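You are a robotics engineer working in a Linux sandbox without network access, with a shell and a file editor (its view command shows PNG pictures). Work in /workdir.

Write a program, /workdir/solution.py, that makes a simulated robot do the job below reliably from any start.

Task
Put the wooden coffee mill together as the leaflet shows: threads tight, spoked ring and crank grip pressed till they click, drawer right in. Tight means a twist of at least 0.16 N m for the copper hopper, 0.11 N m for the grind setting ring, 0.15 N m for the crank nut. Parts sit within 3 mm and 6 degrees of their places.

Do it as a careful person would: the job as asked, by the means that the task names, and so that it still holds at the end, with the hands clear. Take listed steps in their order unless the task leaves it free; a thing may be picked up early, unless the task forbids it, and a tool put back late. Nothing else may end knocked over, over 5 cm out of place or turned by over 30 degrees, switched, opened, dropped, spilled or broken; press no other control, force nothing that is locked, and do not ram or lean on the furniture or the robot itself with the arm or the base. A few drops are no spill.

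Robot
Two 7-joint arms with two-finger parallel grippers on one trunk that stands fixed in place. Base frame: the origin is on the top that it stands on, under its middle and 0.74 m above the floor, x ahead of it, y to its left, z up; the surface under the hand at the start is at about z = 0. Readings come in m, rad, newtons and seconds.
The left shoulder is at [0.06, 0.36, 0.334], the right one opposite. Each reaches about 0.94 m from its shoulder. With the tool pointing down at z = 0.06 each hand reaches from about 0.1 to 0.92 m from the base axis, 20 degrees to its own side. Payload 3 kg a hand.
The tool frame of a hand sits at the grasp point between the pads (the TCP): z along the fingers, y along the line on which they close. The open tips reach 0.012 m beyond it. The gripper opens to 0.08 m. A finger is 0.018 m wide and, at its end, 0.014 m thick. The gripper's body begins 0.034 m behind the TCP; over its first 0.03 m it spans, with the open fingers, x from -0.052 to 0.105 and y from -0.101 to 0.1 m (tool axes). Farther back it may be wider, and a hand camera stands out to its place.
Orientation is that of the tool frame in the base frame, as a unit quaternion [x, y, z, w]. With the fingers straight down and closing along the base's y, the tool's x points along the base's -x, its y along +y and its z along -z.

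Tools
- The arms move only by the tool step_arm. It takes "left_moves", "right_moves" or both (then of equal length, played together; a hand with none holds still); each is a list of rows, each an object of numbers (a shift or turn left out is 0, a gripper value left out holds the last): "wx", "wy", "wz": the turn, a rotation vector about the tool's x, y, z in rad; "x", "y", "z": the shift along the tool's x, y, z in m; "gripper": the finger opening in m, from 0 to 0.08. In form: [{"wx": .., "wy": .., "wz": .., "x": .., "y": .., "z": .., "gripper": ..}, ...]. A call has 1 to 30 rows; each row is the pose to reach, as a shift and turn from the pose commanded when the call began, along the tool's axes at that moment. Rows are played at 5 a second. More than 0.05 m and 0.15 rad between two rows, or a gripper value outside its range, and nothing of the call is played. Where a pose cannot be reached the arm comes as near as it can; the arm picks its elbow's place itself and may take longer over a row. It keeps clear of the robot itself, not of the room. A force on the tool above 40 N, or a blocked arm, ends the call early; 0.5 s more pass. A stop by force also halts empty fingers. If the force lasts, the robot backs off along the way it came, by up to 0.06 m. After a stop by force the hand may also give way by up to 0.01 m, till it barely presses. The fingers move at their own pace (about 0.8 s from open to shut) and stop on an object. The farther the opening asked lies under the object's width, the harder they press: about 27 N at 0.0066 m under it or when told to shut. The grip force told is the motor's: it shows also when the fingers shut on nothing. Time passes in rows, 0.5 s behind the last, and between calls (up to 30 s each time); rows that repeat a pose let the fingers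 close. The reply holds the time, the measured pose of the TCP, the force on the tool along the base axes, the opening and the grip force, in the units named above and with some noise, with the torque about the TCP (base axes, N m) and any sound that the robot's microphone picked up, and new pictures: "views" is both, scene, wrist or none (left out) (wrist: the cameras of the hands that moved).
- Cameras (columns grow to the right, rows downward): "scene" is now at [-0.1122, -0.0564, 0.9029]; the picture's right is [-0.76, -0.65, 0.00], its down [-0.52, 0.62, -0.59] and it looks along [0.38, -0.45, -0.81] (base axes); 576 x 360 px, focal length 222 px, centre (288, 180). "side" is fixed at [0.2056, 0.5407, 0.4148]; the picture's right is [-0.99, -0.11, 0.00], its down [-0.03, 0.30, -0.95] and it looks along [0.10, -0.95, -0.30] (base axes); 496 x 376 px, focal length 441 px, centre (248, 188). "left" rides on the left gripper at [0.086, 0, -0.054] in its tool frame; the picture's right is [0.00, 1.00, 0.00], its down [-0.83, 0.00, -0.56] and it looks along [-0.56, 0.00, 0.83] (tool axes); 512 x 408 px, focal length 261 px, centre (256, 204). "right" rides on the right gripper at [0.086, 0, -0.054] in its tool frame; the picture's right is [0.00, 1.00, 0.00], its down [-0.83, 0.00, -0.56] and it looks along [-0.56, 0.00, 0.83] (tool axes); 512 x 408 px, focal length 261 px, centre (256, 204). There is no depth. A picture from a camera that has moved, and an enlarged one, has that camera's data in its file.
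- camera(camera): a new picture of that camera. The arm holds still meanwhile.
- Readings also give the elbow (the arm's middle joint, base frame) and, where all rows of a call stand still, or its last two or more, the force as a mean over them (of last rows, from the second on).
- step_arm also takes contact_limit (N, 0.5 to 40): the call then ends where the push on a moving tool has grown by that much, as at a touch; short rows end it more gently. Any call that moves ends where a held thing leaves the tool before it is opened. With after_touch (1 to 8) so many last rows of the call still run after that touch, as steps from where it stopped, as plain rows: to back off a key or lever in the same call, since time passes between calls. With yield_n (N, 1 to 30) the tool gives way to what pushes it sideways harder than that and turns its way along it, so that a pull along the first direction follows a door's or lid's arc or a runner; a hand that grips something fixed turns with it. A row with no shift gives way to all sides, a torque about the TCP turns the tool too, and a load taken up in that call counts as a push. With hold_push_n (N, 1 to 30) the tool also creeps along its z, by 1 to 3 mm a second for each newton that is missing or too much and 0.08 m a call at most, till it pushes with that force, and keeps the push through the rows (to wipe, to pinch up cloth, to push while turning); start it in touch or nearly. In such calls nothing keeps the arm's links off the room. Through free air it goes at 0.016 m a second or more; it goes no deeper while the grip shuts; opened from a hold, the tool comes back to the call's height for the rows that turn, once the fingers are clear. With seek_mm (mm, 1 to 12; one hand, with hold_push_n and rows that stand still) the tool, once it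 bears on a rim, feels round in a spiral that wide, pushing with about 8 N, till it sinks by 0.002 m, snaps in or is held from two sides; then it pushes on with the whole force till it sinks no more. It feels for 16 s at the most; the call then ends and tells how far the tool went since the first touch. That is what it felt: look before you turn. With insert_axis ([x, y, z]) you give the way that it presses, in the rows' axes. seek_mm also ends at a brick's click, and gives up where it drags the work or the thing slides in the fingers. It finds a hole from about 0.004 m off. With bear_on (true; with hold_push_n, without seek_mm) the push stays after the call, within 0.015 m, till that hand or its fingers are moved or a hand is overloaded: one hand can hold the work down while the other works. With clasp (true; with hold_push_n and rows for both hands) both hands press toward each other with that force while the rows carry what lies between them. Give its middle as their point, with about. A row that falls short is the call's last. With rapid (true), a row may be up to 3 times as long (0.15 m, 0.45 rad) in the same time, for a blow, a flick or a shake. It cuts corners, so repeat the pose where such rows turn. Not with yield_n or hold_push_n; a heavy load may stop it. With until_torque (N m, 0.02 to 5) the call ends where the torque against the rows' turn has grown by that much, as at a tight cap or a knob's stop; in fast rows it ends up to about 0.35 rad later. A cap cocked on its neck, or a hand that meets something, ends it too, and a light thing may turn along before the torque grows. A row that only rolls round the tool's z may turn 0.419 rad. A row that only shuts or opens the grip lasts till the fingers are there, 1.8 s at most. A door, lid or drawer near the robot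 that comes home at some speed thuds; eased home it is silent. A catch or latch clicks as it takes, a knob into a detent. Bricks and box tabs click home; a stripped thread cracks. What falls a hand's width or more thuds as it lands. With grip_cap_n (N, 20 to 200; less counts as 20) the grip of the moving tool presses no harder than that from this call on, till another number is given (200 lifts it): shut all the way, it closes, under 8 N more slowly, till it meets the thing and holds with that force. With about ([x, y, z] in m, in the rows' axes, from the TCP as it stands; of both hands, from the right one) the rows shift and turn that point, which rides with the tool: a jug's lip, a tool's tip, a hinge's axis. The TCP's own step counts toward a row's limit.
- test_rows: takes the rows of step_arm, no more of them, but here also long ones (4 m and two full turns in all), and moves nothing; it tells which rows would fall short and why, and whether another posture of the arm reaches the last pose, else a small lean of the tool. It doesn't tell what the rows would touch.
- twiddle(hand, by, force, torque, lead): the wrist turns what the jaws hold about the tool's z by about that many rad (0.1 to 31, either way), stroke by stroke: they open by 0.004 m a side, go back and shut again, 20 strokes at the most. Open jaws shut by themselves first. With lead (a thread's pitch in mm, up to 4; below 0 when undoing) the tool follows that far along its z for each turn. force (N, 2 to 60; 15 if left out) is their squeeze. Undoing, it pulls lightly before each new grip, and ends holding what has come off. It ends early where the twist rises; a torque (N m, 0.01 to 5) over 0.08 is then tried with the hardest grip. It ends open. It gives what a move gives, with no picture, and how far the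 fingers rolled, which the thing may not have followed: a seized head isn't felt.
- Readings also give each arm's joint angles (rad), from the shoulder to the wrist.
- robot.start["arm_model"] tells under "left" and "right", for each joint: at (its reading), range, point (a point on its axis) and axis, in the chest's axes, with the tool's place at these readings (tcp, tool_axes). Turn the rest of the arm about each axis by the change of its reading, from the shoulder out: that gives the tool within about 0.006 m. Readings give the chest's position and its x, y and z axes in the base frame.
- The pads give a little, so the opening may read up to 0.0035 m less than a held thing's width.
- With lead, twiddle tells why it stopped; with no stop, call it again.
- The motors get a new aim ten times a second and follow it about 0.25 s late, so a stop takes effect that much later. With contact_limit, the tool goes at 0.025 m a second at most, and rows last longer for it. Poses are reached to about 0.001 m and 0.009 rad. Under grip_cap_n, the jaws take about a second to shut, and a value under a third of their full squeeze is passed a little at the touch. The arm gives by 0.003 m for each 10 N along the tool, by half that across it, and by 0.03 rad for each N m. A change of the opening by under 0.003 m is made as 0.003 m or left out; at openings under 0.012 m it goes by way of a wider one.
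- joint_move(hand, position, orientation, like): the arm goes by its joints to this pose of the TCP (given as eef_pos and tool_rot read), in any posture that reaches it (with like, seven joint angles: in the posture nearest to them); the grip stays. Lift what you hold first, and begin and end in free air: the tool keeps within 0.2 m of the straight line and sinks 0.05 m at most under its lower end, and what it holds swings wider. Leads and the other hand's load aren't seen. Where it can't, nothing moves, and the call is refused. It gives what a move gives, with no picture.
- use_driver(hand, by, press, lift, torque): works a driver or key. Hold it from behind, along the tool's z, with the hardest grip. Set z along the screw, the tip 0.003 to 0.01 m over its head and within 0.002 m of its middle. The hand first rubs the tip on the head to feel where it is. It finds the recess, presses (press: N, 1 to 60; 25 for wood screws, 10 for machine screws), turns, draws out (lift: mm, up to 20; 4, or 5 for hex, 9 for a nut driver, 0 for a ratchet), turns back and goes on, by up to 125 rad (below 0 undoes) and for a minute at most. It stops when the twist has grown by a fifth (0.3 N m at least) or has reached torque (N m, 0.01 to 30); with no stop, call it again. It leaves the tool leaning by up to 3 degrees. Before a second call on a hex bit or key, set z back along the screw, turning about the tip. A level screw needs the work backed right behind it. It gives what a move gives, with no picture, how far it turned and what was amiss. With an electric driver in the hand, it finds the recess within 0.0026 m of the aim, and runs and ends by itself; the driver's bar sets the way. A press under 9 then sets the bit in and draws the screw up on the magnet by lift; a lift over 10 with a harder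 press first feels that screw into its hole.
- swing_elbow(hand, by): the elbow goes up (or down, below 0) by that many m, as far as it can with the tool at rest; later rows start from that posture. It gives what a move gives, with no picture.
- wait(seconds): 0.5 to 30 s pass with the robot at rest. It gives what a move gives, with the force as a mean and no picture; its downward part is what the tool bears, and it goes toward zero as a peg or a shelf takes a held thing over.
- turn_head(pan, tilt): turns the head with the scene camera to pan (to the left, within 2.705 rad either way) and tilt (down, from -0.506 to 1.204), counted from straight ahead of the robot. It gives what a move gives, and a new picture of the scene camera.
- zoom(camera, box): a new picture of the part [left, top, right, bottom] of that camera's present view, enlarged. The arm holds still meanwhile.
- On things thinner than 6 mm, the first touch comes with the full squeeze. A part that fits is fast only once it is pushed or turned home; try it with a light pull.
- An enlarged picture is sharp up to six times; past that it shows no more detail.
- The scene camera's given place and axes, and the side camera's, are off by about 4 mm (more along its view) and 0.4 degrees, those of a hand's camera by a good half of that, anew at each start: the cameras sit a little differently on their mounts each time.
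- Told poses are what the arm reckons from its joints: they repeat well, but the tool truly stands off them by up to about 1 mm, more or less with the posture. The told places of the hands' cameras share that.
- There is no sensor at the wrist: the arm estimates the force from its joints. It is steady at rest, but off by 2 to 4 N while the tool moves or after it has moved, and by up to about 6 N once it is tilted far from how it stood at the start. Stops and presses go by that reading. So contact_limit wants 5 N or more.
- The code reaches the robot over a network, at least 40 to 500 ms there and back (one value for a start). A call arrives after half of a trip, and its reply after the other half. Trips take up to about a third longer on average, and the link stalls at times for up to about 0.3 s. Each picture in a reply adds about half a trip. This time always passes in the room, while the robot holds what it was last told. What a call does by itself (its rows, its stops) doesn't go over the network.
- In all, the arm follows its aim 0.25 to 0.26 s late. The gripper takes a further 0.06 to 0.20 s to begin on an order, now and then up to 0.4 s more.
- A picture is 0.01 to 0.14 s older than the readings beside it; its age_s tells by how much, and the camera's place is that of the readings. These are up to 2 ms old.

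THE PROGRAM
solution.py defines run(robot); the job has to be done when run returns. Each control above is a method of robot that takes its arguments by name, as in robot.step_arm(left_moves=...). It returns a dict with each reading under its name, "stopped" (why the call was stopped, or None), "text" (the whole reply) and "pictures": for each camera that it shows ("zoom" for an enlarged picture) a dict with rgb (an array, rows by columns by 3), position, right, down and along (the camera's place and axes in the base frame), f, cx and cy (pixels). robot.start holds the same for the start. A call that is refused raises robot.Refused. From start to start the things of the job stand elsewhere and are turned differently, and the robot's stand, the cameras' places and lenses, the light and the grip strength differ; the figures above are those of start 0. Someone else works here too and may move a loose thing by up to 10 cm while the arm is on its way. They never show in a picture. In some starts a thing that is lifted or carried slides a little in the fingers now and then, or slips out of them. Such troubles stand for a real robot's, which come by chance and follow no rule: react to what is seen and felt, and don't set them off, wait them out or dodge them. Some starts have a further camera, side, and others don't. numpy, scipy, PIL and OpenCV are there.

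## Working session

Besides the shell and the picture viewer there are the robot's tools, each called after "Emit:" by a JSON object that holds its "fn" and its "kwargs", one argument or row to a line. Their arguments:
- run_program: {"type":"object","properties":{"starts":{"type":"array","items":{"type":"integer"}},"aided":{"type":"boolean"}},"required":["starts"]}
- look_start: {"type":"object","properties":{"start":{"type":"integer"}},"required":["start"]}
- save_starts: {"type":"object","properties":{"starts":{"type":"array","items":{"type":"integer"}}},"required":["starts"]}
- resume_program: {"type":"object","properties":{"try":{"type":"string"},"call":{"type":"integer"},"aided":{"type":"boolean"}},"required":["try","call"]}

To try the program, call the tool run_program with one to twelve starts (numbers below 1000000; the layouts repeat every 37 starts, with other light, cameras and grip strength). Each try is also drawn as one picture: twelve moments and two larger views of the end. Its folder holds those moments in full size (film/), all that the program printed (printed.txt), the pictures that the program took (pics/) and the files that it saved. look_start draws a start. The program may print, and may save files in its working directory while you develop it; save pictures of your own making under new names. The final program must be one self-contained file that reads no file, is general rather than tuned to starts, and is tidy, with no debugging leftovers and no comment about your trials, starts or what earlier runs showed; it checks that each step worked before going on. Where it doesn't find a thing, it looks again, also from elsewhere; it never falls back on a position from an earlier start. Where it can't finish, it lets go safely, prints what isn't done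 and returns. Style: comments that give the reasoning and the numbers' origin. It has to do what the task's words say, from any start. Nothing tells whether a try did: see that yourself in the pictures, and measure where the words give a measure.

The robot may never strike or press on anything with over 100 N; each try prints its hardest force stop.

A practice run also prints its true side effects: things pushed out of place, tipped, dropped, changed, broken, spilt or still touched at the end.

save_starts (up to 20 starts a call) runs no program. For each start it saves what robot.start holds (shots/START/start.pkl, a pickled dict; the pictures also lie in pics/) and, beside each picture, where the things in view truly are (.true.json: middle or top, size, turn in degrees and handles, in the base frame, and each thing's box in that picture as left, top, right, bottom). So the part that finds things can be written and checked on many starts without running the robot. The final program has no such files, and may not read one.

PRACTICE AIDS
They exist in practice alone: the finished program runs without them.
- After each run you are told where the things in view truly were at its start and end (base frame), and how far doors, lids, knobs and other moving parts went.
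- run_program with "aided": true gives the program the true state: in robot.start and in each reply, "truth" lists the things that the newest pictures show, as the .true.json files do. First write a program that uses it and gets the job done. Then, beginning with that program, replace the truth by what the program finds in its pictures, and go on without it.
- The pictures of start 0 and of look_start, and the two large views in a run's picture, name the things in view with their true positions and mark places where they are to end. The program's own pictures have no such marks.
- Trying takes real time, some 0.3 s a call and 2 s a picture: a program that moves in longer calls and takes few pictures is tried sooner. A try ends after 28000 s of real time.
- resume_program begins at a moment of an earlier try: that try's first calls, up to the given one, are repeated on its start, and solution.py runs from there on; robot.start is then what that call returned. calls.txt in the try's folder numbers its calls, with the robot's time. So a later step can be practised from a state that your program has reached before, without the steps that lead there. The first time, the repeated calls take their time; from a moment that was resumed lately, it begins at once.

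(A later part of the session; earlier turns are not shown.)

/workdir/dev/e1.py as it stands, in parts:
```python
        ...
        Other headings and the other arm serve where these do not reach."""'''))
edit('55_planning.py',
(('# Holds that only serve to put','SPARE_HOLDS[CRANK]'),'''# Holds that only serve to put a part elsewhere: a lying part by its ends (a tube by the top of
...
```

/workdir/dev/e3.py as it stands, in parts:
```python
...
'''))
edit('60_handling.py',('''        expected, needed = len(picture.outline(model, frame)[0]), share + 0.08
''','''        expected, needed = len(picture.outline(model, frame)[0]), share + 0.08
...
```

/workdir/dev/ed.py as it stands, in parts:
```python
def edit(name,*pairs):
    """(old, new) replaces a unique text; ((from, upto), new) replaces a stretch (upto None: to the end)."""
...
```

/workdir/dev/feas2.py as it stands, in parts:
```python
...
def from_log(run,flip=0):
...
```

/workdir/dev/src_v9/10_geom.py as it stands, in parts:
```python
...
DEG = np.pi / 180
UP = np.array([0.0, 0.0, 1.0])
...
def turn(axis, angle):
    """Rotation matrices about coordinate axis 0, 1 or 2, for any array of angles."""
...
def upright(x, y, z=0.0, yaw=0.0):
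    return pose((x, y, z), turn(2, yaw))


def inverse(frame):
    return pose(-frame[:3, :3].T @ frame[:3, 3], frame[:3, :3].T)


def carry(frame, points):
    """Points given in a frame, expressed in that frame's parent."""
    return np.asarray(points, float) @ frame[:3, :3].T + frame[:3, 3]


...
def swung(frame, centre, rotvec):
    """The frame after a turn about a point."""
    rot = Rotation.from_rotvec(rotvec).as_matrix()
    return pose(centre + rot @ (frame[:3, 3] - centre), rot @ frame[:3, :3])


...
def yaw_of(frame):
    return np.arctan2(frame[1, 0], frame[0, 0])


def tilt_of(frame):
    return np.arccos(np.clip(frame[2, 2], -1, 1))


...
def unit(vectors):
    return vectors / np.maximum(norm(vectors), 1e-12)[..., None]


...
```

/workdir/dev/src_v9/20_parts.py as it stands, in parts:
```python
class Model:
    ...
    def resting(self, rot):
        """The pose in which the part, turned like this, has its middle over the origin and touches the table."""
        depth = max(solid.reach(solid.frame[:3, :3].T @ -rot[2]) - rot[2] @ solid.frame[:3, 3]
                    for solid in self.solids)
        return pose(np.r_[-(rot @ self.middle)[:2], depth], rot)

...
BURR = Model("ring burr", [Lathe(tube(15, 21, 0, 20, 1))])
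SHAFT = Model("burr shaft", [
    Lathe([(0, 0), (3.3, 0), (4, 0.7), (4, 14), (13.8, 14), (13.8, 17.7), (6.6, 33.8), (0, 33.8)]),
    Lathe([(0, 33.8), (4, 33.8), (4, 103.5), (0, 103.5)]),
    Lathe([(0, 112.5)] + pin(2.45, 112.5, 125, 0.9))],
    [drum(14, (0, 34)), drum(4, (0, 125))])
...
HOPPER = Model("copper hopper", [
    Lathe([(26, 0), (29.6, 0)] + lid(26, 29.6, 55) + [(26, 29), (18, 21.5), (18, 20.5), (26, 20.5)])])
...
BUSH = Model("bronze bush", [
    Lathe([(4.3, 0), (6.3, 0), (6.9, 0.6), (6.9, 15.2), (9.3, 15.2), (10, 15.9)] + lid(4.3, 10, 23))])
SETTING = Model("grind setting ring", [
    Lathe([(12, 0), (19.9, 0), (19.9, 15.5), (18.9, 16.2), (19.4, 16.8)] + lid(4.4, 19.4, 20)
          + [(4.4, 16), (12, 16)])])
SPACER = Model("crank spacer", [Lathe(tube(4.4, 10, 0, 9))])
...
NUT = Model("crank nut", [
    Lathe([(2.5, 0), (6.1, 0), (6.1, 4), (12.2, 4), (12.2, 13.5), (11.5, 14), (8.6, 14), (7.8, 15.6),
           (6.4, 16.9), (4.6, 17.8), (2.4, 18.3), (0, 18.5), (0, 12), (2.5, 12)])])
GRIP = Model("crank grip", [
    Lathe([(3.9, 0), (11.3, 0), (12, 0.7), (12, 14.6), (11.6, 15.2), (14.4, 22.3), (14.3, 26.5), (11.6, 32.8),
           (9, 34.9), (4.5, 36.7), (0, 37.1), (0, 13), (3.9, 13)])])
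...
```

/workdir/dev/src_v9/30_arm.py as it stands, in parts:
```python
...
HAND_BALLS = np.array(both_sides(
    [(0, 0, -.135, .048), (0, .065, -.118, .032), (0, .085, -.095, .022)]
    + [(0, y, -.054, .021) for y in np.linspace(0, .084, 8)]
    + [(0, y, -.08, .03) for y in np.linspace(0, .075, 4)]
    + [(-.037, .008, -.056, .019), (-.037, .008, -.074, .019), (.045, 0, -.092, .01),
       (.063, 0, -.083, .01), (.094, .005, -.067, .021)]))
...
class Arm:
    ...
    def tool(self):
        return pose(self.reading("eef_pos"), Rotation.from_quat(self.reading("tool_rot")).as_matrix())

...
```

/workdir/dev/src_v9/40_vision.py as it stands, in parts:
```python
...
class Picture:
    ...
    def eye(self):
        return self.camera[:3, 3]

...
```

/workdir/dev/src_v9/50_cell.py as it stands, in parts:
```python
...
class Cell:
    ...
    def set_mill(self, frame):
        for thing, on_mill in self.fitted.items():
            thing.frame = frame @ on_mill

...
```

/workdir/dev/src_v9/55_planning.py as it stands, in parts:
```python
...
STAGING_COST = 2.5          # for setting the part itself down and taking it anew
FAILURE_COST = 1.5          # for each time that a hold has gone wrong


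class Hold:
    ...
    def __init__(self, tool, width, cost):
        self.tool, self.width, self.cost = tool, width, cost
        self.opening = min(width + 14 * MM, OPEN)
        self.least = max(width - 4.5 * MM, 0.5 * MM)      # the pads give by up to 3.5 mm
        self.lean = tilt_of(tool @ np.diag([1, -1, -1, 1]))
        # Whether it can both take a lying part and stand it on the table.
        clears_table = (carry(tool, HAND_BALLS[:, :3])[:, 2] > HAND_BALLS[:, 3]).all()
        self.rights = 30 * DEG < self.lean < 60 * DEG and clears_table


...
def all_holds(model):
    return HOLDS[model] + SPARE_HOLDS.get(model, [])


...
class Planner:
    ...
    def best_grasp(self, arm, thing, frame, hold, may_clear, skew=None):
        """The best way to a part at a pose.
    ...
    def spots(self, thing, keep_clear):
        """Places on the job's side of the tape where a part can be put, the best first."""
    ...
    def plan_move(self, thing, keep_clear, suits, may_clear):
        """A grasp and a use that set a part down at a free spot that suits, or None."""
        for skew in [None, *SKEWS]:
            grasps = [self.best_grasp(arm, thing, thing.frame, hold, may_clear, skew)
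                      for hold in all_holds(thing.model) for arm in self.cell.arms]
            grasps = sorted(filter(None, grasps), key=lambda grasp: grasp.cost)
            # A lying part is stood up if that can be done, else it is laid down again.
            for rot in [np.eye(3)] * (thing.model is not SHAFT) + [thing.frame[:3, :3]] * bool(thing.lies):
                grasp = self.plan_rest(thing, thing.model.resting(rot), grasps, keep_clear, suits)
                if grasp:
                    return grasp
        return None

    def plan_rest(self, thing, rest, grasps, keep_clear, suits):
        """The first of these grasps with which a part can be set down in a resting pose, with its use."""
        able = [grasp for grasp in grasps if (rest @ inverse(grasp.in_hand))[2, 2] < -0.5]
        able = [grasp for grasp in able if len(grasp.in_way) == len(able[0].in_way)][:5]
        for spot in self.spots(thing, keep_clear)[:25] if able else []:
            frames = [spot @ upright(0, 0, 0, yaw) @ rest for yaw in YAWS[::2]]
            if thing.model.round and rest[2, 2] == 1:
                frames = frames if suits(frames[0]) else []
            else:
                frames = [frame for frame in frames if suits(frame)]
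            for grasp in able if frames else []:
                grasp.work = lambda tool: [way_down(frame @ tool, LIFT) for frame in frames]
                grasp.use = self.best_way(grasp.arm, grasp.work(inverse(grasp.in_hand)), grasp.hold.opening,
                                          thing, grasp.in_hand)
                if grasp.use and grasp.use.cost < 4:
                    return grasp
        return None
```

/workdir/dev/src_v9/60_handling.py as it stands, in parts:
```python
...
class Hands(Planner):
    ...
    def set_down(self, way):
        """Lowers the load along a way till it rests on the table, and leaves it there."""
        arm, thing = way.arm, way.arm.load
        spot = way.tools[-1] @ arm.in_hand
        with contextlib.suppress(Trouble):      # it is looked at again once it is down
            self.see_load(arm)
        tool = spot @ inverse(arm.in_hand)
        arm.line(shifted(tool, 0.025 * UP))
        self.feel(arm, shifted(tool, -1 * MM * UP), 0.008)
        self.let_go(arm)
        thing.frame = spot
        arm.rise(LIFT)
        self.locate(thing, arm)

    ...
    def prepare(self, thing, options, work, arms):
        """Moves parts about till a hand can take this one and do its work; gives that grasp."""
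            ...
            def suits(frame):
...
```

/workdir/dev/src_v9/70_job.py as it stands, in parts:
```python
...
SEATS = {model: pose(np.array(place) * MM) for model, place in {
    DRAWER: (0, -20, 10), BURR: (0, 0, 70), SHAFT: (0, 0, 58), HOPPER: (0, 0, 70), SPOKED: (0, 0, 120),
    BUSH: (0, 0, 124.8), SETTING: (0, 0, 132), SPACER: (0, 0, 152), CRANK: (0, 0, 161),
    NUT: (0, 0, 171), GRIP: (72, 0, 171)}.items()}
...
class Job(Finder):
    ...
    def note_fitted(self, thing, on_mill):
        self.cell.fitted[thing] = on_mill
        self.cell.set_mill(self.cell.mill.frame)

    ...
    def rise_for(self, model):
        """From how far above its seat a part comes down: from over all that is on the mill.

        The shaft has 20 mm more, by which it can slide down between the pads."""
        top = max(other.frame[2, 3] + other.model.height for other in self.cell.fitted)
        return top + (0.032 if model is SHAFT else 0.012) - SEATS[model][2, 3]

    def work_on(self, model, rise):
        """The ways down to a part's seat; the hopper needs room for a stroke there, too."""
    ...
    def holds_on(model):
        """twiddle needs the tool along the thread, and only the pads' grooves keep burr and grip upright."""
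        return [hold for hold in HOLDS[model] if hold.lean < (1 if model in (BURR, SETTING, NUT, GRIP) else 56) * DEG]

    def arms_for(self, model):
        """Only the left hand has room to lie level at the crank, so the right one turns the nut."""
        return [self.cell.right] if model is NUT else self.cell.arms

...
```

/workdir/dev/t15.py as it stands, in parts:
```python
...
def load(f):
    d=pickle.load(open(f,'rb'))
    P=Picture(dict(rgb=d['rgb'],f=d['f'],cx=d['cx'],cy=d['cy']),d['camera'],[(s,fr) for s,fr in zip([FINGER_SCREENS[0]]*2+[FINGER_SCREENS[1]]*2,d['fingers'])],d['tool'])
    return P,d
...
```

View /workdir/dev/o.png

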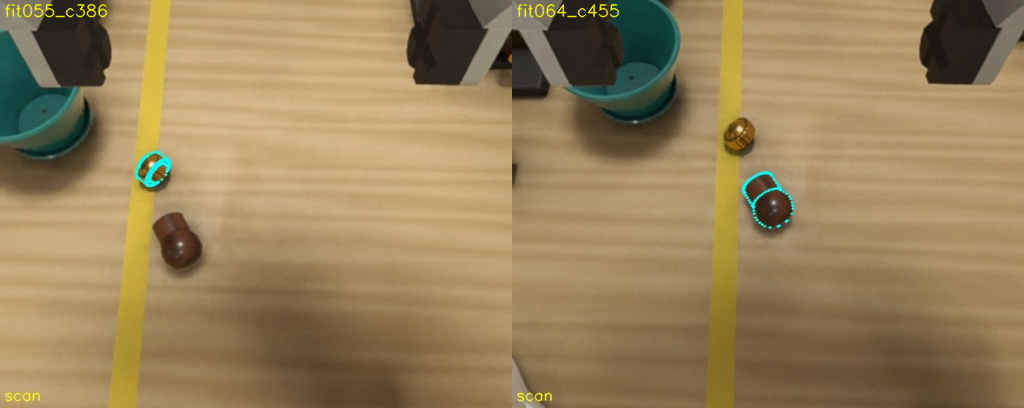

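```bash
cd /workdir; cat > dev/t30.py <<'E'
from feas2 import *
import pickle
run='049_start52'
c,j=from_log(run)
d=pickle.load(open(f'/workdir/runs/{run}/fit055.pkl','rb'))
print(type(d), d.keys() if isinstance(d,dict) else [type(x) for x in d])
E
timeout 100 python3 dev/t30.py; grep -n "def overlay" -A22 dev/hooks.py
```

```text
<class 'dict'> dict_keys(['rgb', 'f', 'cx', 'cy', 'camera', 'tool', 'items', 'fingers'])
35:def overlay(P,items,tag):
36-    im=P.rgb[:,:,::-1].copy()
37-    for model,frame in items:
38-        own,n=P.outline(model,frame)
39-        for u in P.project(carry(frame,own)): cv2.circle(im,(int((u[0]-.5)*16),int((u[1]-.5)*16)),12,(255,255,0),-1,cv2.LINE_AA,4)
40-    im=np.ascontiguousarray(im[::-1,::-1] if P.tool is not None else im); cv2.putText(im,tag,(4,400),0,.5,(0,255,255),1,cv2.LINE_AA)
41-    DEV.pic+=1; cv2.imwrite(f'fit{DEV.pic:03d}_c{DEV.n}.jpg',im)
42-    pickle.dump(dict(rgb=P.rgb,f=P.focal,cx=P.centre[0],cy=P.centre[1],camera=P.camera,tool=P.tool,items=[(m.name,f) for m,f in items],fingers=[f for _,f in P.fingers]),open(f'fit{DEV.pic:03d}.pkl','wb'))
43-_fit=fit
44-def fit(P,model,frame,*a,**k):
45-    f,share=_fit(P,model,frame,*a,**k)
46-    if getattr(DEV,'quiet',0): DEV.last=P; DEV.shares.append(round(share,2)); return f,share
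47-    overlay(P,[(model,f)],f'{model.name} {share:.2f}')
48-    say(f'  fit{DEV.pic:03d}',model.name,'at',f[:3,3]*1e3,'yaw %.1f tilt %.1f share %.2f'%(yaw_of(f)/DEG,tilt_of(f)/DEG,share),off_truth(P,model,f))
49-    return f,share
50-def off_truth(P,model,f):
51-    t=DEV.truth.get(MILL if model.name=='mill' else model)
52-    if not t: return ''
53-    m=MILL if model.name=='mill' else model
54-    d=(carry(f,m.middle*np.array([not m.round,not m.round,1]))[:2]-t['centre'][:2])*1e3
55-    v=unit(P.camera[:2,2]); return 'ERR %s along %.1f side %s'%(d.round(1),d@v,DEV.cam)
56-_cal=Cell.calibrate
57-def calibrate(self,arm):
```

```bash
cd /workdir; cat > dev/t30.py <<'E'
from feas2 import *
import pickle
run='049_start52'
def setup():
    c,j=from_log(run)
    d=pickle.load(open(f'/workdir/runs/{run}/fit055.pkl','rb'))
    c.things[NUT].frame=d['items'][0][1]
    c.set_mill(upright(.429,-.128,0,-89.4*DEG))
    for m in list(SEATS)[:9]: j.note_fitted(c.things[m],SEATS[m])
    return c,j
if __name__=='__main__':
    c,j=setup(); t=c.things[NUT]; print(t.frame.round(3), t.middle)
    gs=[(h,a,j.best_grasp(a,t,t.frame,h,True)) for h in all_holds(NUT) for a in c.arms]
    for h,a,g in gs:
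        if g: print(a.side,'lean %.0f'%(h.lean/DEG),'w',h.width,h.rights,'cost %.1f'%g.cost,g.in_way,'tool z',g.tools[-1][:3,2].round(2), 'upright tool', inverse(g.in_hand)[:3,2].round(2), 'z %.1f'%(inverse(g.in_hand)[2,3]*1e3))
    print([(round(h.lean/DEG),h.rights) for h in all_holds(NUT)])
    print(len(j.spots(t,[])))
E
timeout 200 python3 dev/t30.py
```

```text
[[-0.    0.78 -0.62  0.27]
 [-0.   -0.62 -0.78  0.16]
 [-1.    0.    0.    0.01]
 [ 0.    0.    0.    1.  ]] [0.27 0.15 0.01]
left lean 45 w 0.024399999999999998 False cost 5.3 [<lib.Thing object at 0x7fb11e1bde10>] tool z [ 0.44  0.55 -0.71] upright tool [ 0.71 -0.   -0.71] z 18.9
right lean 45 w 0.024399999999999998 False cost 6.0 [<lib.Thing object at 0x7fb11e1bde10>] tool z [ 0.44  0.55 -0.71] upright tool [ 0.71 -0.   -0.71] z 18.9
left lean 55 w 0.024399999999999998 False cost 4.5 [] tool z [ 0.36  0.45 -0.82] upright tool [ 0.82 -0.   -0.57] z 18.3
right lean 55 w 0.024399999999999998 False cost 4.8 [] tool z [ 0.36  0.45 -0.82] upright tool [ 0.82 -0.   -0.57] z 18.3
left lean 68 w 0.024399999999999998 False cost 6.5 [] tool z [ 0.23  0.29 -0.93] upright tool [ 0.93 -0.   -0.37] z 16.8
right lean 68 w 0.024399999999999998 False cost 4.9 [] tool z [ 0.23  0.29 -0.93] upright tool [ 0.93 -0.   -0.37] z 16.8
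left lean 68 w 0.024399999999999998 False cost 6.0 [] tool z [ 0.23  0.29 -0.93] upright tool [ 0.93 -0.   -0.37] z 16.8
right lean 68 w 0.024399999999999998 False cost 5.2 [] tool z [ 0.23  0.29 -0.93] upright tool [ 0.93 -0.   -0.37] z 16.8
left lean 79 w 0.024399999999999998 False cost 7.6 [] tool z [ 0.12  0.15 -0.98] upright tool [ 0.98 -0.   -0.19] z 15.0
right lean 79 w 0.024399999999999998 False cost 6.0 [] tool z [ 0.12  0.15 -0.98] upright tool [ 0.98 -0.   -0.19] z 15.0
[(0, np.False_), (20, np.False_), (20, np.False_), (35, np.True_), (35, np.False_), (45, np.True_), (45, np.False_), (55, np.True_), (55, np.False_), (10, np.False_), (10, np.False_), (68, np.False_), (68, np.False_), (79, np.False_), (79, np.False_), (90, np.False_), (90, np.False_), (90, np.False_), (90, np.False_)]
102
```

```bash
cd /workdir
python3 - <<'E'
import sys; sys.path.insert(0,'dev'); from ed import edit
edit('55_planning.py',
('''FAILURE_COST = 1.5          # for each time that a hold has gone wrong
''','''FAILURE_COST = 1.5          # for each time that a hold has gone wrong
TIP = 15 * DEG              # let go like this a part rocks onto its base; the bush, the least steady, topples at 24
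'''),
('''        # Whether it can both take a lying part and stand it on the table.
        clears_table = (carry(tool, HAND_BALLS[:, :3])[:, 2] > HAND_BALLS[:, 3]).all()
        self.rights = 30 * DEG < self.lean < 60 * DEG and clears_table
''','''        # Whether it can both take a lying part and stand it on the table, if need be a little tipped.
        tipped = swung(tool, np.zeros(3), TIP * unit(np.cross(UP, tool[:3, 2])))
        clears_table = (carry(tipped, HAND_BALLS[:, :3])[:, 2] > HAND_BALLS[:, 3]).all()
        self.rights = 30 * DEG < self.lean < 70 * DEG and clears_table
'''),
('''            # A lying part is stood up if that can be done, else it is laid down again.
            for rot in [np.eye(3)] * (thing.model is not SHAFT) + [thing.frame[:3, :3]] * bool(thing.lies):
''','''            # A lying part is stood up if that can be done, else it is laid down again. With a low one
            # the hand meets the table before it has made the whole quarter turn.
            rots = [np.eye(3)] + [turn(1, TIP)] * bool(thing.lies and thing.model.round)
            for rot in rots * (thing.model is not SHAFT) + [thing.frame[:3, :3]] * bool(thing.lies):
'''),
('''            if thing.model.round and rest[2, 2] == 1:
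                frames = frames if suits(frames[0]) else []
''','''            if thing.model.round and tilt_of(rest) < 0.5:
                frames = frames if suits(spot) else []
'''))
edit('60_handling.py',
('''        thing.frame = spot
''','''        thing.frame = spot if tilt_of(spot) > 0.5 else upright(*spot[:2, 3], 0, yaw_of(spot))
'''))
E
cat > dev/t31.py <<'E'
from feas2 import *
import signal
def trial(run,model,xy,yaw):
    c,j=from_log(run)
    for m in SEATS:
        if m is model: break
        j.note_fitted(c.things[m],SEATS[m])
    j.square=0
    t=c.things[model]; t.frame=upright(*xy,0,yaw*DEG)@model.resting(model.on_side)
    t0=time.time()
    try:
        j.prepare(t,j.holds_on(model),j.work_on(model,j.rise_for(model)),j.arms_for(model)); r='ok'
    except Trouble as e: r='FAIL '+str(e)
    print('RESULT',model.name,xy,yaw,r,'%.0fs'%(time.time()-t0),flush=True)
M=dict(nut=NUT,spacer=SPACER,bush=BUSH,setting=SETTING,burr=BURR,hopper=HOPPER,grip=GRIP)
for name in sys.argv[1:]:
    for xy,yaw in (((.27,.155),232),((.29,-.28),30),((.33,-.02),130)):
        trial('049_start52',M[name],xy,yaw)
E
(timeout 500 python3 dev/t31.py nut bush hopper > dev/a.log 2>&1 &) ; timeout 500 python3 dev/t31.py spacer setting burr grip > dev/b.log 2>&1; sleep 5; cut -c1-190 dev/a.log dev/b.log
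```

```text
[0] plan crank nut None uses [('r', 1.2)] 0.1s
[0]   move crank nut right cost 4.8+0.8 w24 pitch 68 skew 0 in way [] [0.28 0.16] -> [ 0.32 -0.02] 4.9s
[14] plan crank nut right cost 1.8+0.6 w24 pitch 0 skew 0 in way [] uses [('r', 0.6)] 0.2s
RESULT crank nut (0.27, 0.155) 232 ok 5s
[14] plan crank nut None uses [('r', 1.2)] 0.1s
[14]   move crank nut left cost 6.0+1.1 w24 pitch 68 skew 0 in way [] [ 0.28 -0.28] -> [ 0.32 -0.02] 1.0s
[28] plan crank nut right cost 2.5+1.2 w24 pitch 0 skew 0 in way [] uses [('r', 1.2)] 0.2s
RESULT crank nut (0.29, -0.28) 30 ok 8s
[28] plan crank nut None uses [('r', 1.2)] 0.1s
[28]   move crank nut right cost 2.8+1.1 w24 pitch -45 skew 0 in way [] [ 0.34 -0.03] -> [ 0.32 -0.02] 4.5s
[40] plan crank nut right cost 2.1+0.7 w24 pitch 0 skew 0 in way [] uses [('r', 0.7)] 0.2s
RESULT crank nut (0.33, -0.02) 130 ok 5s
[40] plan bronze bush right cost 7.2+1.1 w20 pitch 55 skew 0 in way ['crank grip'] uses [('l', 1.5), ('r', 0.8), ('r', 1.4)] 2.7s
[40]   move crank grip left cost 7.5+1.5 w29 pitch 55 skew 0 in way [] [0.23 0.14] -> [0.41 0.12] 1.2s
[53] plan bronze bush right cost 4.7+1.1 w20 pitch 55 skew 0 in way [] uses [('l', 1.3), ('l', 1.3), ('r', 0.8)] 2.0s
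RESULT bronze bush (0.27, 0.155) 232 ok 6s
[53] plan bronze bush right cost 4.3+1.2 w20 pitch -45 skew 0 in way [] uses [('l', 1.5), ('r', 0.8), ('r', 1.4)] 1.7s
RESULT bronze bush (0.29, -0.28) 30 ok 2s
[53] plan bronze bush right cost 5.2+1.6 w20 pitch -55 skew 0 in way [] uses [('l', 1.5), ('r', 0.8), ('r', 1.4)] 2.3s
RESULT bronze bush (0.33, -0.02) 130 ok 2s
[53] plan copper hopper right cost 5.5+1.1 w59 pitch 55 skew 0 in way [] uses [('r', 1.0), ('l', 1.5), ('r', 1.5)] 5.9s
RESULT copper hopper (0.27, 0.155) 232 ok 6s
[53] plan copper hopper right cost 5.8+1.1 w59 pitch 55 skew 0 in way [] uses [('r', 1.0), ('l', 1.5), ('r', 1.5)] 5.5s
RESULT copper hopper (0.29, -0.28) 30 ok 6s
[53] plan copper hopper right cost 8.6+1.1 w59 pitch 55 skew 0 in way ['crank nut'] uses [('r', 1.0), ('l', 1.5), ('r', 1.5)] 5.6s
[53]   move crank nut right cost 0.9+2.5 w24 pitch 0 skew 0 in way [] [0.24 0.08] -> [ 0.14 -0.05] 2.2s
[0] plan crank spacer left cost 6.7+2.2 w20 pitch -55 skew 0 in way [] uses [('r', 1.3), ('l', 1.8), ('r', 1.8)] 2.1s
RESULT crank spacer (0.27, 0.155) 232 ok 2s
[0] plan crank spacer right cost 5.6+2.0 w20 pitch -55 skew 0 in way [] uses [('r', 1.3), ('l', 1.8), ('r', 1.8)] 1.8s
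RESULT crank spacer (0.29, -0.28) 30 ok 2s
[0] plan crank spacer right cost 7.1+1.8 w20 pitch -45 skew 0 in way ['crank'] uses [('r', 1.3), ('l', 1.8), ('r', 1.8)] 2.0s
[0]   move crank right cost 0.9+0.7 w18 pitch 0 skew 0 in way [] [ 0.21 -0.01] -> [0.38 0.09] 2.3s
[12] plan crank spacer right cost 4.5+1.9 w20 pitch -45 skew 0 in way [] uses [('r', 1.3), ('l', 1.8), ('l', 1.8)] 1.3s
RESULT crank spacer (0.33, -0.02) 130 ok 6s
[12] plan grind setting ring None uses [('l', 1.6), ('r', 2.3)] 0.2s
[12]   move grind setting ring right cost 4.7+1.7 w40 pitch 55 skew 0 in way [] [0.28 0.16] -> [0.35 0.05] 0.8s
[28] plan grind setting ring left cost 2.4+1.6 w40 pitch 0 skew 0 in way [] uses [('l', 1.6), ('r', 2.3)] 0.3s
RESULT grind setting ring (0.27, 0.155) 232 ok 2s
[28] plan grind setting ring None uses [('l', 1.6), ('r', 2.3)] 0.2s
[28]   move grind setting ring left cost 5.4+0.7 w40 pitch 68 skew 0 in way [] [ 0.28 -0.29] -> [0.34 0.05] 4.0s
[42] plan grind setting ring left cost 2.5+1.5 w40 pitch 0 skew 0 in way [] uses [('l', 1.5), ('r', 2.3)] 0.3s
RESULT grind setting ring (0.29, -0.28) 30 ok 5s
[42] plan grind setting ring None uses [('l', 1.6), ('r', 2.3)] 0.2s
[42]   move grind setting ring left cost 4.9+0.7 w40 pitch 68 skew 0 in way [] [ 0.34 -0.03] -> [0.34 0.05] 3.8s
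[55] plan grind setting ring left cost 2.5+1.5 w40 pitch 0 skew 0 in way [] uses [('l', 1.5), ('r', 2.3)] 0.3s
RESULT grind setting ring (0.33, -0.02) 130 ok 5s
[55] plan ring burr None uses [('r', 1.2), ('l', 1.7)] 0.1s
[55]   move ring burr right cost 4.8+1.3 w42 pitch 55 skew 0 in way [] [0.28 0.16] -> [ 0.14 -0.05] 1.1s
[70] plan ring burr left cost 3.0+1.7 w42 pitch 0 skew 0 in way [] uses [('r', 1.2), ('l', 1.7)] 0.6s
RESULT ring burr (0.27, 0.155) 232 ok 2s
[70] plan ring burr None uses [('r', 1.2), ('l', 1.7)] 0.1s
[70]   move ring burr right cost 3.5+1.4 w42 pitch -55 skew 0 in way [] [ 0.28 -0.29] -> [ 0.13 -0.06] 7.4s
[83] plan ring burr left cost 3.0+1.7 w42 pitch 0 skew 0 in way [] uses [('r', 1.5), ('l', 1.7)] 0.5s
RESULT ring burr (0.29, -0.28) 30 ok 8s
[83] plan ring burr None uses [('r', 1.2), ('l', 1.7)] 0.1s
[83]   move ring burr right cost 3.8+1.4 w42 pitch -55 skew 0 in way [] [ 0.34 -0.03] -> [ 0.13 -0.06] 7.5s
[96] plan ring burr left cost 3.0+1.7 w42 pitch 0 skew 0 in way [] uses [('r', 1.5), ('l', 1.7)] 0.6s
RESULT ring burr (0.33, -0.02) 130 ok 8s
[96] plan crank grip None uses [('r', 0.6), ('l', 0.7)] 0.1s
[96]   move crank grip left cost 2.2+1.3 w29 pitch -35 skew 0 in way [] [0.28 0.17] -> [ 0.3  -0.01] 0.8s
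[110] plan crank grip right cost 1.5+0.6 w29 pitch 0 skew 0 in way [] uses [('r', 0.6)] 0.2s
RESULT crank grip (0.27, 0.155) 232 ok 4s
[110] plan crank grip None uses [('r', 0.6), ('l', 0.7)] 0.2s
[110]   move crank grip left cost 5.1+1.1 w29 pitch 68 skew 0 in way [] [ 0.27 -0.29] -> [ 0.3  -0.01] 1.0s
[124] plan crank grip right cost 1.3+0.6 w29 pitch 0 skew 0 in way [] uses [('r', 0.6)] 0.1s
RESULT crank grip (0.29, -0.28) 30 ok 5s
[124] plan crank grip None uses [('r', 0.6), ('l', 0.7)] 0.1s
[124]   move crank grip right cost 2.2+1.1 w29 pitch -35 skew 0 in way [] [ 0.34 -0.03] -> [ 0.3  -0.01] 0.8s
[136] plan crank grip left cost 1.4+0.7 w29 pitch 0 skew 0 in way [] uses [('l', 0.7), ('r', 1.3)] 0.3s
RESULT crank grip (0.33, -0.02) 130 ok 2s
```

```bash
cd /workdir; for f in $(grep -l "slipped out" runs/0[3-4]*/printed.txt); do echo "== $f"; grep -v '^$' $f | grep -A6 "slipped out" | grep -E "slipped|scan" | cut -c1-130 | head -8; done 2>/dev/null | head -120; ls -d runs/0[34]* | wc -l; ls -d runs/04[0-9]* | sed 's/runs.//' | tr '\n' ' '
```

```text
== runs/042_start0/printed.txt
Trouble: the drawer slipped out of the fingers. Trying again.
[72] scan fit011 left drawe 0.81 | missing [] 1s
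Trouble: the bronze bush slipped out of the fingers. Trying again.
[354] scan fit049 right bush 0.83 | missing [] 4s
== runs/042_start30/printed.txt
Trouble: the copper hopper slipped out of the fingers. Trying again.
[241] scan fit035 right hoppe 0.84 | missing [] 7s
== runs/042_start7/printed.txt
Trouble: the crank nut slipped out of the fingers. Trying again.
[610] scan fit092 left nut 0.86 | missing [] 3s
== runs/043_start18/printed.txt
Trouble: the spoked ring slipped out of the fingers. Trying again.
[290] scan fit037 None holde 0.97 ring 0.80 crank 0.81 ring 0.90 grip 0.77 t84 nut 0.85 bush 0.84 space 0.86 | missing ['crank gri
[295] scan fit038 right grip 0.74 t84 bush 0.00 | missing ['bronze bush'] 7s
[299] scan fit039 right bush 0.93 | missing [] 8s
== runs/043_start26/printed.txt
Trouble: the bronze bush slipped out of the fingers. Trying again.
[114] scan fit023 None holde 0.91 drawe 0.72 shaft 0.91 hoppe 0.90 ring 0.79 crank 0.81 burr 0.81 ring 0.88 grip 0.83 t84 nut 0.87
[119] scan fit024 right grip 0.85 t84 bush 0.00 | missing ['bronze bush'] 13s
[128] scan fit025 left bush 0.90 t79 | missing [] 11s
Trouble: the drawer slipped out of the fingers. Trying again.
[158] scan fit032 left drawe 0.74 | missing [] 4s
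Trouble: the crank slipped out of the fingers. Trying again.
[538] scan fit089 right crank 0.62 | missing ['crank'] 3s
== runs/044_start16/printed.txt
Trouble: the drawer slipped out of the fingers. Trying again.
[463] scan fit078 left drawe 0.70 | missing [] 6s
Trouble: the copper hopper slipped out of the fingers. Trying again.
[565] scan fit094 left hoppe 0.67 t90 | missing [] 8s
== runs/044_start2/printed.txt
Trouble: the drawer slipped out of the fingers. Trying again.
[115] scan fit026 right drawe 0.76 | missing [] 10s
Trouble: the drawer slipped out of the fingers. Trying again.
[311] scan fit059 right drawe 0.79 | missing [] 6s
== runs/044_start24/printed.txt
Trouble: the ring burr slipped out of the fingers. Trying again.
[141] scan fit022 left burr 0.82 | missing [] 14s
[168] scan fit025 None holde 0.91 shaft 0.91 hoppe 0.81 ring 0.84 crank 0.93 burr 0.79 ring 0.90 grip 0.85 t84 nut 0.84 bush 0.80 
== runs/044_start26/printed.txt
Trouble: the bronze bush slipped out of the fingers. Trying again.
[117] scan fit025 right bush 0.00 | missing ['bronze bush'] 0s
[124] scan fit026 left bush 0.00 | missing ['bronze bush'] 0s
[130] scan fit027 right bush 0.00 | missing ['bronze bush'] 0s
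[136] scan fit028 left bush 0.00 | missing ['bronze bush'] 0s
[142] scan fit029 right bush 0.00 | missing ['bronze bush'] 0s
[149] scan fit030 left bush 0.00 | missing ['bronze bush'] 0s
== runs/044_start8/printed.txt
Trouble: the crank grip slipped out of the fingers. Trying again.
[416] scan fit061 right grip 0.80 t84 | missing [] 11s
== runs/044_start9/printed.txt
Trouble: the crank slipped out of the fingers. Trying again.
[371] scan fit058 left crank 0.84 | missing [] 33s
== runs/045_start43/printed.txt
Trouble: the burr shaft slipped out of the fingers. Trying again.
[138] scan fit030 right shaft 0.83 | missing [] 0s
== runs/045_start48/printed.txt
Trouble: the crank spacer slipped out of the fingers. Trying again.
[362] scan fit060 left space 0.89 | missing [] 13s
== runs/045_start56/printed.txt
Trouble: the crank grip slipped out of the fingers. Trying again.
[496] scan fit077 right grip 0.84 t84 | missing [] 17s
== runs/046_start43/printed.txt
Trouble: the crank nut slipped out of the fingers. Trying again.
[439] scan fit058 right nut 0.91 | missing [] 5s
== runs/048_start43/printed.txt
Trouble: the ring burr slipped out of the fingers. Trying again.
== runs/049_start52/printed.txt
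Trouble: the crank nut slipped out of the fingers. Trying again.
[386] scan fit055 right nut 0.77 t90 | missing [] 16s
[403] scan fit057 None holde 0.96 grip 0.81 t84 nut 0.76 t90 | missing ['crank grip'] 8s
== runs/049_start58/printed.txt
Trouble: the crank nut slipped out of the fingers. Trying again.
[376] scan fit056 right nut 0.90 | missing [] 9s
101
040_start13 041_start13 042_start0 042_start13 042_start16 042_start19 042_start20 042_start22 042_start26 042_start30 042_start31 042_start5 042_start7 042_start8 043_start1 043_start16 043_start18 043_start19 043_start20 043_start26 043_start5 043_start8 044_start1 044_start16 044_start19 044_start2 044_start20 044_start24 044_start26 044_start33 044_start36 044_start5 044_start8 044_start9 045_start39 045_start41 045_start42 045_start43 045_start47 045_start48 045_start49 045_start53 045_start56 045_start61 045_start63 045_start73 046_start43 046_start61 047_start43 047_start61 048_start43 048_start61 049_start51 049_start52 049_start54 049_start58 049_start60 049_start62 049_start64 049_start65 049_start66 049_start69 049_start71 049_start72 
```

```bash
cd /workdir; cat dev/src/45_scan.py; sed -n 1,35p dev/hooks.py; sed -n 57,140p dev/hooks.py
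```

```text
class Scan:
    """A picture that is searched for parts whose place is not known.

    Each part makes a patch of its own tint on the table. The shapes are first laid on these
    patches, and the best of them then on the picture's edges."""

    def __init__(self, picture, robot_balls, blocks, area, tape):
        """blocks: what is known to stand in the view. area: the x and y ranges to be searched."""
        self.picture, size = picture, picture.size
        rays = picture.rays(np.stack(np.meshgrid(*(np.arange(2, side, 4) for side in size)), -1))
        blind = np.zeros(rays.shape[:2], bool)
        for towards, radius in zip(robot_balls[:, :3] - picture.eye, robot_balls[:, 3]):
            blind |= rays @ towards > np.sqrt(max(towards @ towards - radius ** 2, 0))
        ground = picture.eye[:2] + rays[..., :2] * picture.eye[2] / np.maximum(-rays[..., 2:], 1e-3)
        table = ((ground > np.min(area, 1)) & (ground < np.max(area, 1))).all(-1) & ~blind
        blind, self.bare, near_tape = (
            cv2.resize(mask.astype(np.uint8), tuple(size), interpolation=cv2.INTER_NEAREST)
            for mask in (blind, table, abs(ground[..., 1] - tape) < 0.03))
        picture.blind = blind > 0
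        self.cover(blocks)
        # Logarithms against the table's colour take out light and colour cast. Shade is warmer
        # by a fixed share of its darkness; with that taken out too, shadows vanish.
        tone = cv2.GaussianBlur(picture.rgb + np.float32(4), (0, 0), 1.2)
        np.log(tone, out=tone)
        tone -= np.median(tone[::3, ::3][(self.bare > 0)[::3, ::3] | ~self.bare[::3, ::3].any()], 0)
        light = tone.mean(2)
        red, yellow = (tone[..., k] - tone[..., k + 1] + share * light for k, share in enumerate((0.08, 0.11)))
        del tone
        # The grain of the wood varies twice as much in yellow as in red.
        self.hue, strength = np.arctan2(yellow / 2, red), np.hypot(yellow / 2, red)
        on_tape = (near_tape > 0) & (yellow > 0) & (abs(red + 0.03 * yellow) < 0.04)
        self.strength = strength * ~on_tape
        # Glare and black show no tint; only the shade right under a thing is as dark.
        self.layers = {GLARE: np.clip((picture.rgb[..., 1] - np.float32(235)) / 12, 0, 1),
                       BLACK: np.clip((-0.9 - light) / 0.3, 0, 1) * (strength < 0.25)}
        self.foreign = np.maximum(np.clip(self.strength / 0.04 - 1, 0, 1), self.layers[GLARE])

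    def on_level(self, pixel, height):
        ray = self.picture.rays(np.asarray(pixel, float))
        return self.picture.eye + ray * (self.picture.eye[2] - height) / max(-ray[2], 0.05)

    def cover(self, blocks):
        """Takes what these blocks hide out of the search."""
        for block in blocks:
            points = block_corners(block, 2 * MM)
            points = points[(points - self.picture.eye) @ self.picture.camera[:3, 2] > 0.02]
            if len(points) > 2:
                cv2.fillConvexPoly(self.bare, cv2.convexHull(self.picture.project(points).astype(np.int32)), 0)

    def patches(self, layer):
        """Where a layer is high over more than 5 mm; gaps of that size are closed."""
        grain = self.picture.pixel_size(self.on_level(self.picture.size / 2, 0))
        disc = cv2.getStructuringElement(cv2.MORPH_ELLIPSE, (int(5 * MM / grain) | 1,) * 2)
        closed = cv2.morphologyEx(self.bare * (layer > 0.5), cv2.MORPH_CLOSE, disc)
        return cv2.morphologyEx(closed, cv2.MORPH_OPEN, disc)

    def sees(self, points):
        """Which of these points on the table are seen to be empty."""
        pixels = self.picture.project(points)
        return self.picture.shows(pixels, 10) & self.picture.at(self.bare > self.patches(self.foreign), pixels)

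    def likeness(self, model):
        """Per pixel, how well it goes with one of the part's materials (0 to 1)."""
        def layer(hue, spread, least):
            return (np.clip(2 - abs(wrap(self.hue / DEG - hue, 360)) / spread, 0, 1)
                    * np.clip(2 * self.strength / least - 1.5, 0, 1))

        return functools.reduce(np.maximum, (self.layers[material] if material in self.layers else layer(*material)
                                             for material in MATERIALS[model]))

    def lay_on(self, model, frame, likeness, reach):
        """Shifts a part till its silhouette is full of its tint and has none of it round about.

        Gives the pose, and how far that is so (0 to 1). What is hidden counts for neither."""
        picture, step = self.picture, model.size / 28
        shifts = int(reach / step)
        ticks = np.arange(-24 - shifts, 25 + shifts) * step
        level = carry(frame, model.middle) + np.stack(np.broadcast_arrays(ticks[:, None], ticks, 0), -1)
        pixels = picture.project(level)
        seen = picture.at(self.bare, pixels) * picture.shows(pixels) > 0
        like, foreign = picture.at(likeness, pixels), picture.at(self.foreign, pixels)
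        beyond = 2 * level[shifts:shifts + 49, shifts:shifts + 49].reshape(-1, 3) - picture.eye
        inside = hidden(picture.eye, beyond, [(solid, frame) for solid in model.solids]).reshape(49, 49)
        filled = ndimage.binary_fill_holes(inside)
        around = ndimage.binary_dilation(filled, iterations=3) & ~filled
        full, spilt = (cv2.matchTemplate(np.float32(layer), np.float32(mask / max(mask.sum(), 1)), cv2.TM_CCORR)
                       for layer, mask in ((np.where(seen, like, 0.4), inside),
                                           (np.where(seen, np.maximum(like, foreign / 2), 0.4), around)))
        best = np.unravel_index((full - spilt).argmax(), full.shape)
        return shifted(frame, np.r_[np.array(best) - shifts, 0] * step), (full - spilt)[best]

    def find(self, model, rots):
        """The best (pose, merit) for a part that rests turned in one of these ways."""
        picture, likeness, guesses = self.picture, self.likeness(model), []
        labels = ndimage.label(self.patches(likeness))[0]
        for (rows, columns), rot in itertools.product(ndimage.value_indices(labels, ignore_value=0).values(), rots):
            centre, radius = cv2.minEnclosingCircle(np.float32(np.c_[columns, rows]))
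            middle = self.on_level(centre, carry(model.resting(rot), model.middle)[2])
            radius *= picture.pixel_size(middle)
            if radius > 0.25 * model.size:
                # The patch may be a piece of the part, or hold its neighbours as well.
                reach = min(abs(radius - 0.45 * model.size), 0.1) + 0.15 * model.size
                yaws = [0] if model.round and abs(rot[2, 2]) > 0.99 else range(0, 90 if model is MILL else 360, 12)
                tries = [self.lay_on(model, upright(*middle[:2], 0, yaw * DEG) @ model.resting(rot), likeness, reach)
                         for yaw in yaws]
                guesses += [(*found, len(yaws) > 1) for found in sorted(tries, key=lambda found: -found[1])[:5]]
        found = []
        for frame, score, turns in sorted(guesses, key=lambda guess: -guess[1])[:8]:
            if score > 0.35:
                yaws = np.arange(-8, 9, 2) * DEG if turns else [0]
                near = picture.around(carry(frame, model.middle), 1.4 * model.size + 0.03)
                on_edges, _ = best_turn(near, model, frame, carry(frame, model.middle), yaws,
                                        model.size / 15, model.size / 60)
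                frame, share = best_fit(fit(near, model, start, pose(carry(start, model.middle)),
                                            [3 * MM, 3 * MM, 0, 0, 0, 0.1 * turns], max(model.size / 50, MM))
                                        for start in (on_edges, frame))
                # The crank's flat sides mirror the table, so its tint counts less. In doubt, a part stands upright.
                weight, tint = 0.3 if model is CRANK else 0.5, self.lay_on(model, frame, likeness, 0)[1]
                found.append((frame, share + weight * (tint - share) + 0.025 * (frame[2, 2] - 1)))
        return best_fit(found)


# ======================= development hooks (not part of the final program) =======================
import pickle,time,traceback,os
np.set_printoptions(precision=2,suppress=True,linewidth=170)
SHORT={'wooden coffee mill':MILL,'grounds drawer':DRAWER,'ring burr':BURR,'burr shaft':SHAFT,'bronze bush':BUSH,'crank spacer':SPACER,'mill crank':CRANK,'copper hopper':HOPPER,'spoked bearing ring':SPOKED,'grind setting ring':SETTING,'crank nut':NUT,'crank grip':GRIP,'shaft holder':HOLDER,'leaflet':'leaflet'}
DEV=SimpleNamespace(n=0,pic=0,truth={},verbose=True,cam='',t0=time.time())
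def true_frame(m,t):
    f=upright(*t['centre'],t['yaw']*DEG)
    return f@pose(-m.middle*np.array([not m.round,not m.round,1]))
def note_truth(r):
    for t in r.get('truth') or []:
        if t['name']=='mesh filter': DEV.filter=t['centre']
        m=SHORT.get(t['name'])
        if m is None or (m=='leaflet' and t['centre'][1]>0.05): continue
        DEV.truth[m]=t
def say(*a): print(f'[{DEV.n}]',*a,flush=True)
def extra_text(r):
    keep=[l for l in r['text'].split('\n') if l and not l.startswith(('stops so far','left joints allow','right joints allow','t:','left_','right_','chest','head pan','truth','picture','Picture'))]
    return ' / '.join(keep).replace('the force on the tool changed by as much as was asked; the commanded pose now lies on the row\'s line, as far along as the tool got','touch')[:420]
_call=Cell.call
def call(self,name,**kw):
    try: r=_call(self,name,**kw)
    except self.robot.Refused as e:
        raise
    DEV.n+=1; note_truth(r)
    side=kw.get('hand') or('left' if 'left_moves' in kw else 'right')
    opts={k:v for k,v in kw.items() if not k.endswith('_moves') and k not in('hand','position','orientation','like')}
    if name in('zoom','camera'): DEV.cam=kw['camera'][0]; return r
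    x=extra_text(r)
    if x or r['stopped'] or(DEV.verbose and opts):
        say(name,side[0],opts,np.array(r[side+'_eef_pos'])*1e3,'F',r[side+'_wrist_force'],'T',r[side+'_wrist_torque'],'w %.1f'%(r[side+'_width']*1e3),'|',x)
    return r
Cell.call=call
def overlay(P,items,tag):
def calibrate(self,arm):
    m=self.mount[arm]; _cal(self,arm); e=inverse(m)@self.mount[arm]; say('calibrated',arm.side,e[:3,3]*1e3,rotvec_of(e[:3,:3])*1e3)
Cell.calibrate=calibrate
_see=Hands.see_load
def see_load(self,arm,*a,**k):
    b=arm.in_hand; DEV.quiet=1; DEV.shares=[]
    try: _see(self,arm,*a,**k)
    finally:
        DEV.quiet=0; d=arm.in_hand@inverse(b)
        if DEV.shares: overlay(DEV.last,[(arm.load.model,DEV.last.tool@arm.in_hand)],str(DEV.shares))
        say(f'  fit{DEV.pic:03d} in hand moved',(arm.in_hand-b)[:3,3]*1e3,rotvec_of(d[:3,:3])/DEG,DEV.shares)
Hands.see_load=see_load
_plan=Planner.plan
def describe(g): return g and '%s cost %.1f+%.1f w%.0f pitch %.0f skew %.0f in way %s'%(g.arm.side,g.cost,g.use.cost,g.hold.width*1e3,np.arcsin(g.hold.tool[2,0])/DEG,g.skew/DEG,[str(t) for t in g.in_way+g.use.in_way])
def plan(self,thing,*a,**k):
    t=time.time();p=_plan(self,thing,*a,**k)
    say('plan',thing,describe(p[0]),'uses',[(u.arm.side[0],round(float(u.cost),1)) for u in p[1][:3]],'%.1fs'%(time.time()-t)); return p
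Planner.plan=plan
_pm=Planner.plan_move
def plan_move(self,thing,*a,**k):
    t=time.time();p=_pm(self,thing,*a,**k)
    say('  move',thing,describe(p),thing.frame[:2,3],'->',p and p.use.tools[-1][:2,3],'%.1fs'%(time.time()-t)); return p
Planner.plan_move=plan_move
def tr(*ms):
    for m in ms: t=DEV.truth.get(m); say('  truth',m.name,t and(t['centre'],t['yaw'],t['tilt'],t['foot_top_z']))
def show(a,tag=''):
    r=a.cell.reply;s=a.side;say(tag,a.tool[:3,3]*1e3,'yaw %.1f'%(yaw_of(a.tool)/DEG),'F',r[s+'_wrist_force'],'T',r[s+'_wrist_torque'],'w %.1f'%(a.width*1e3))
```

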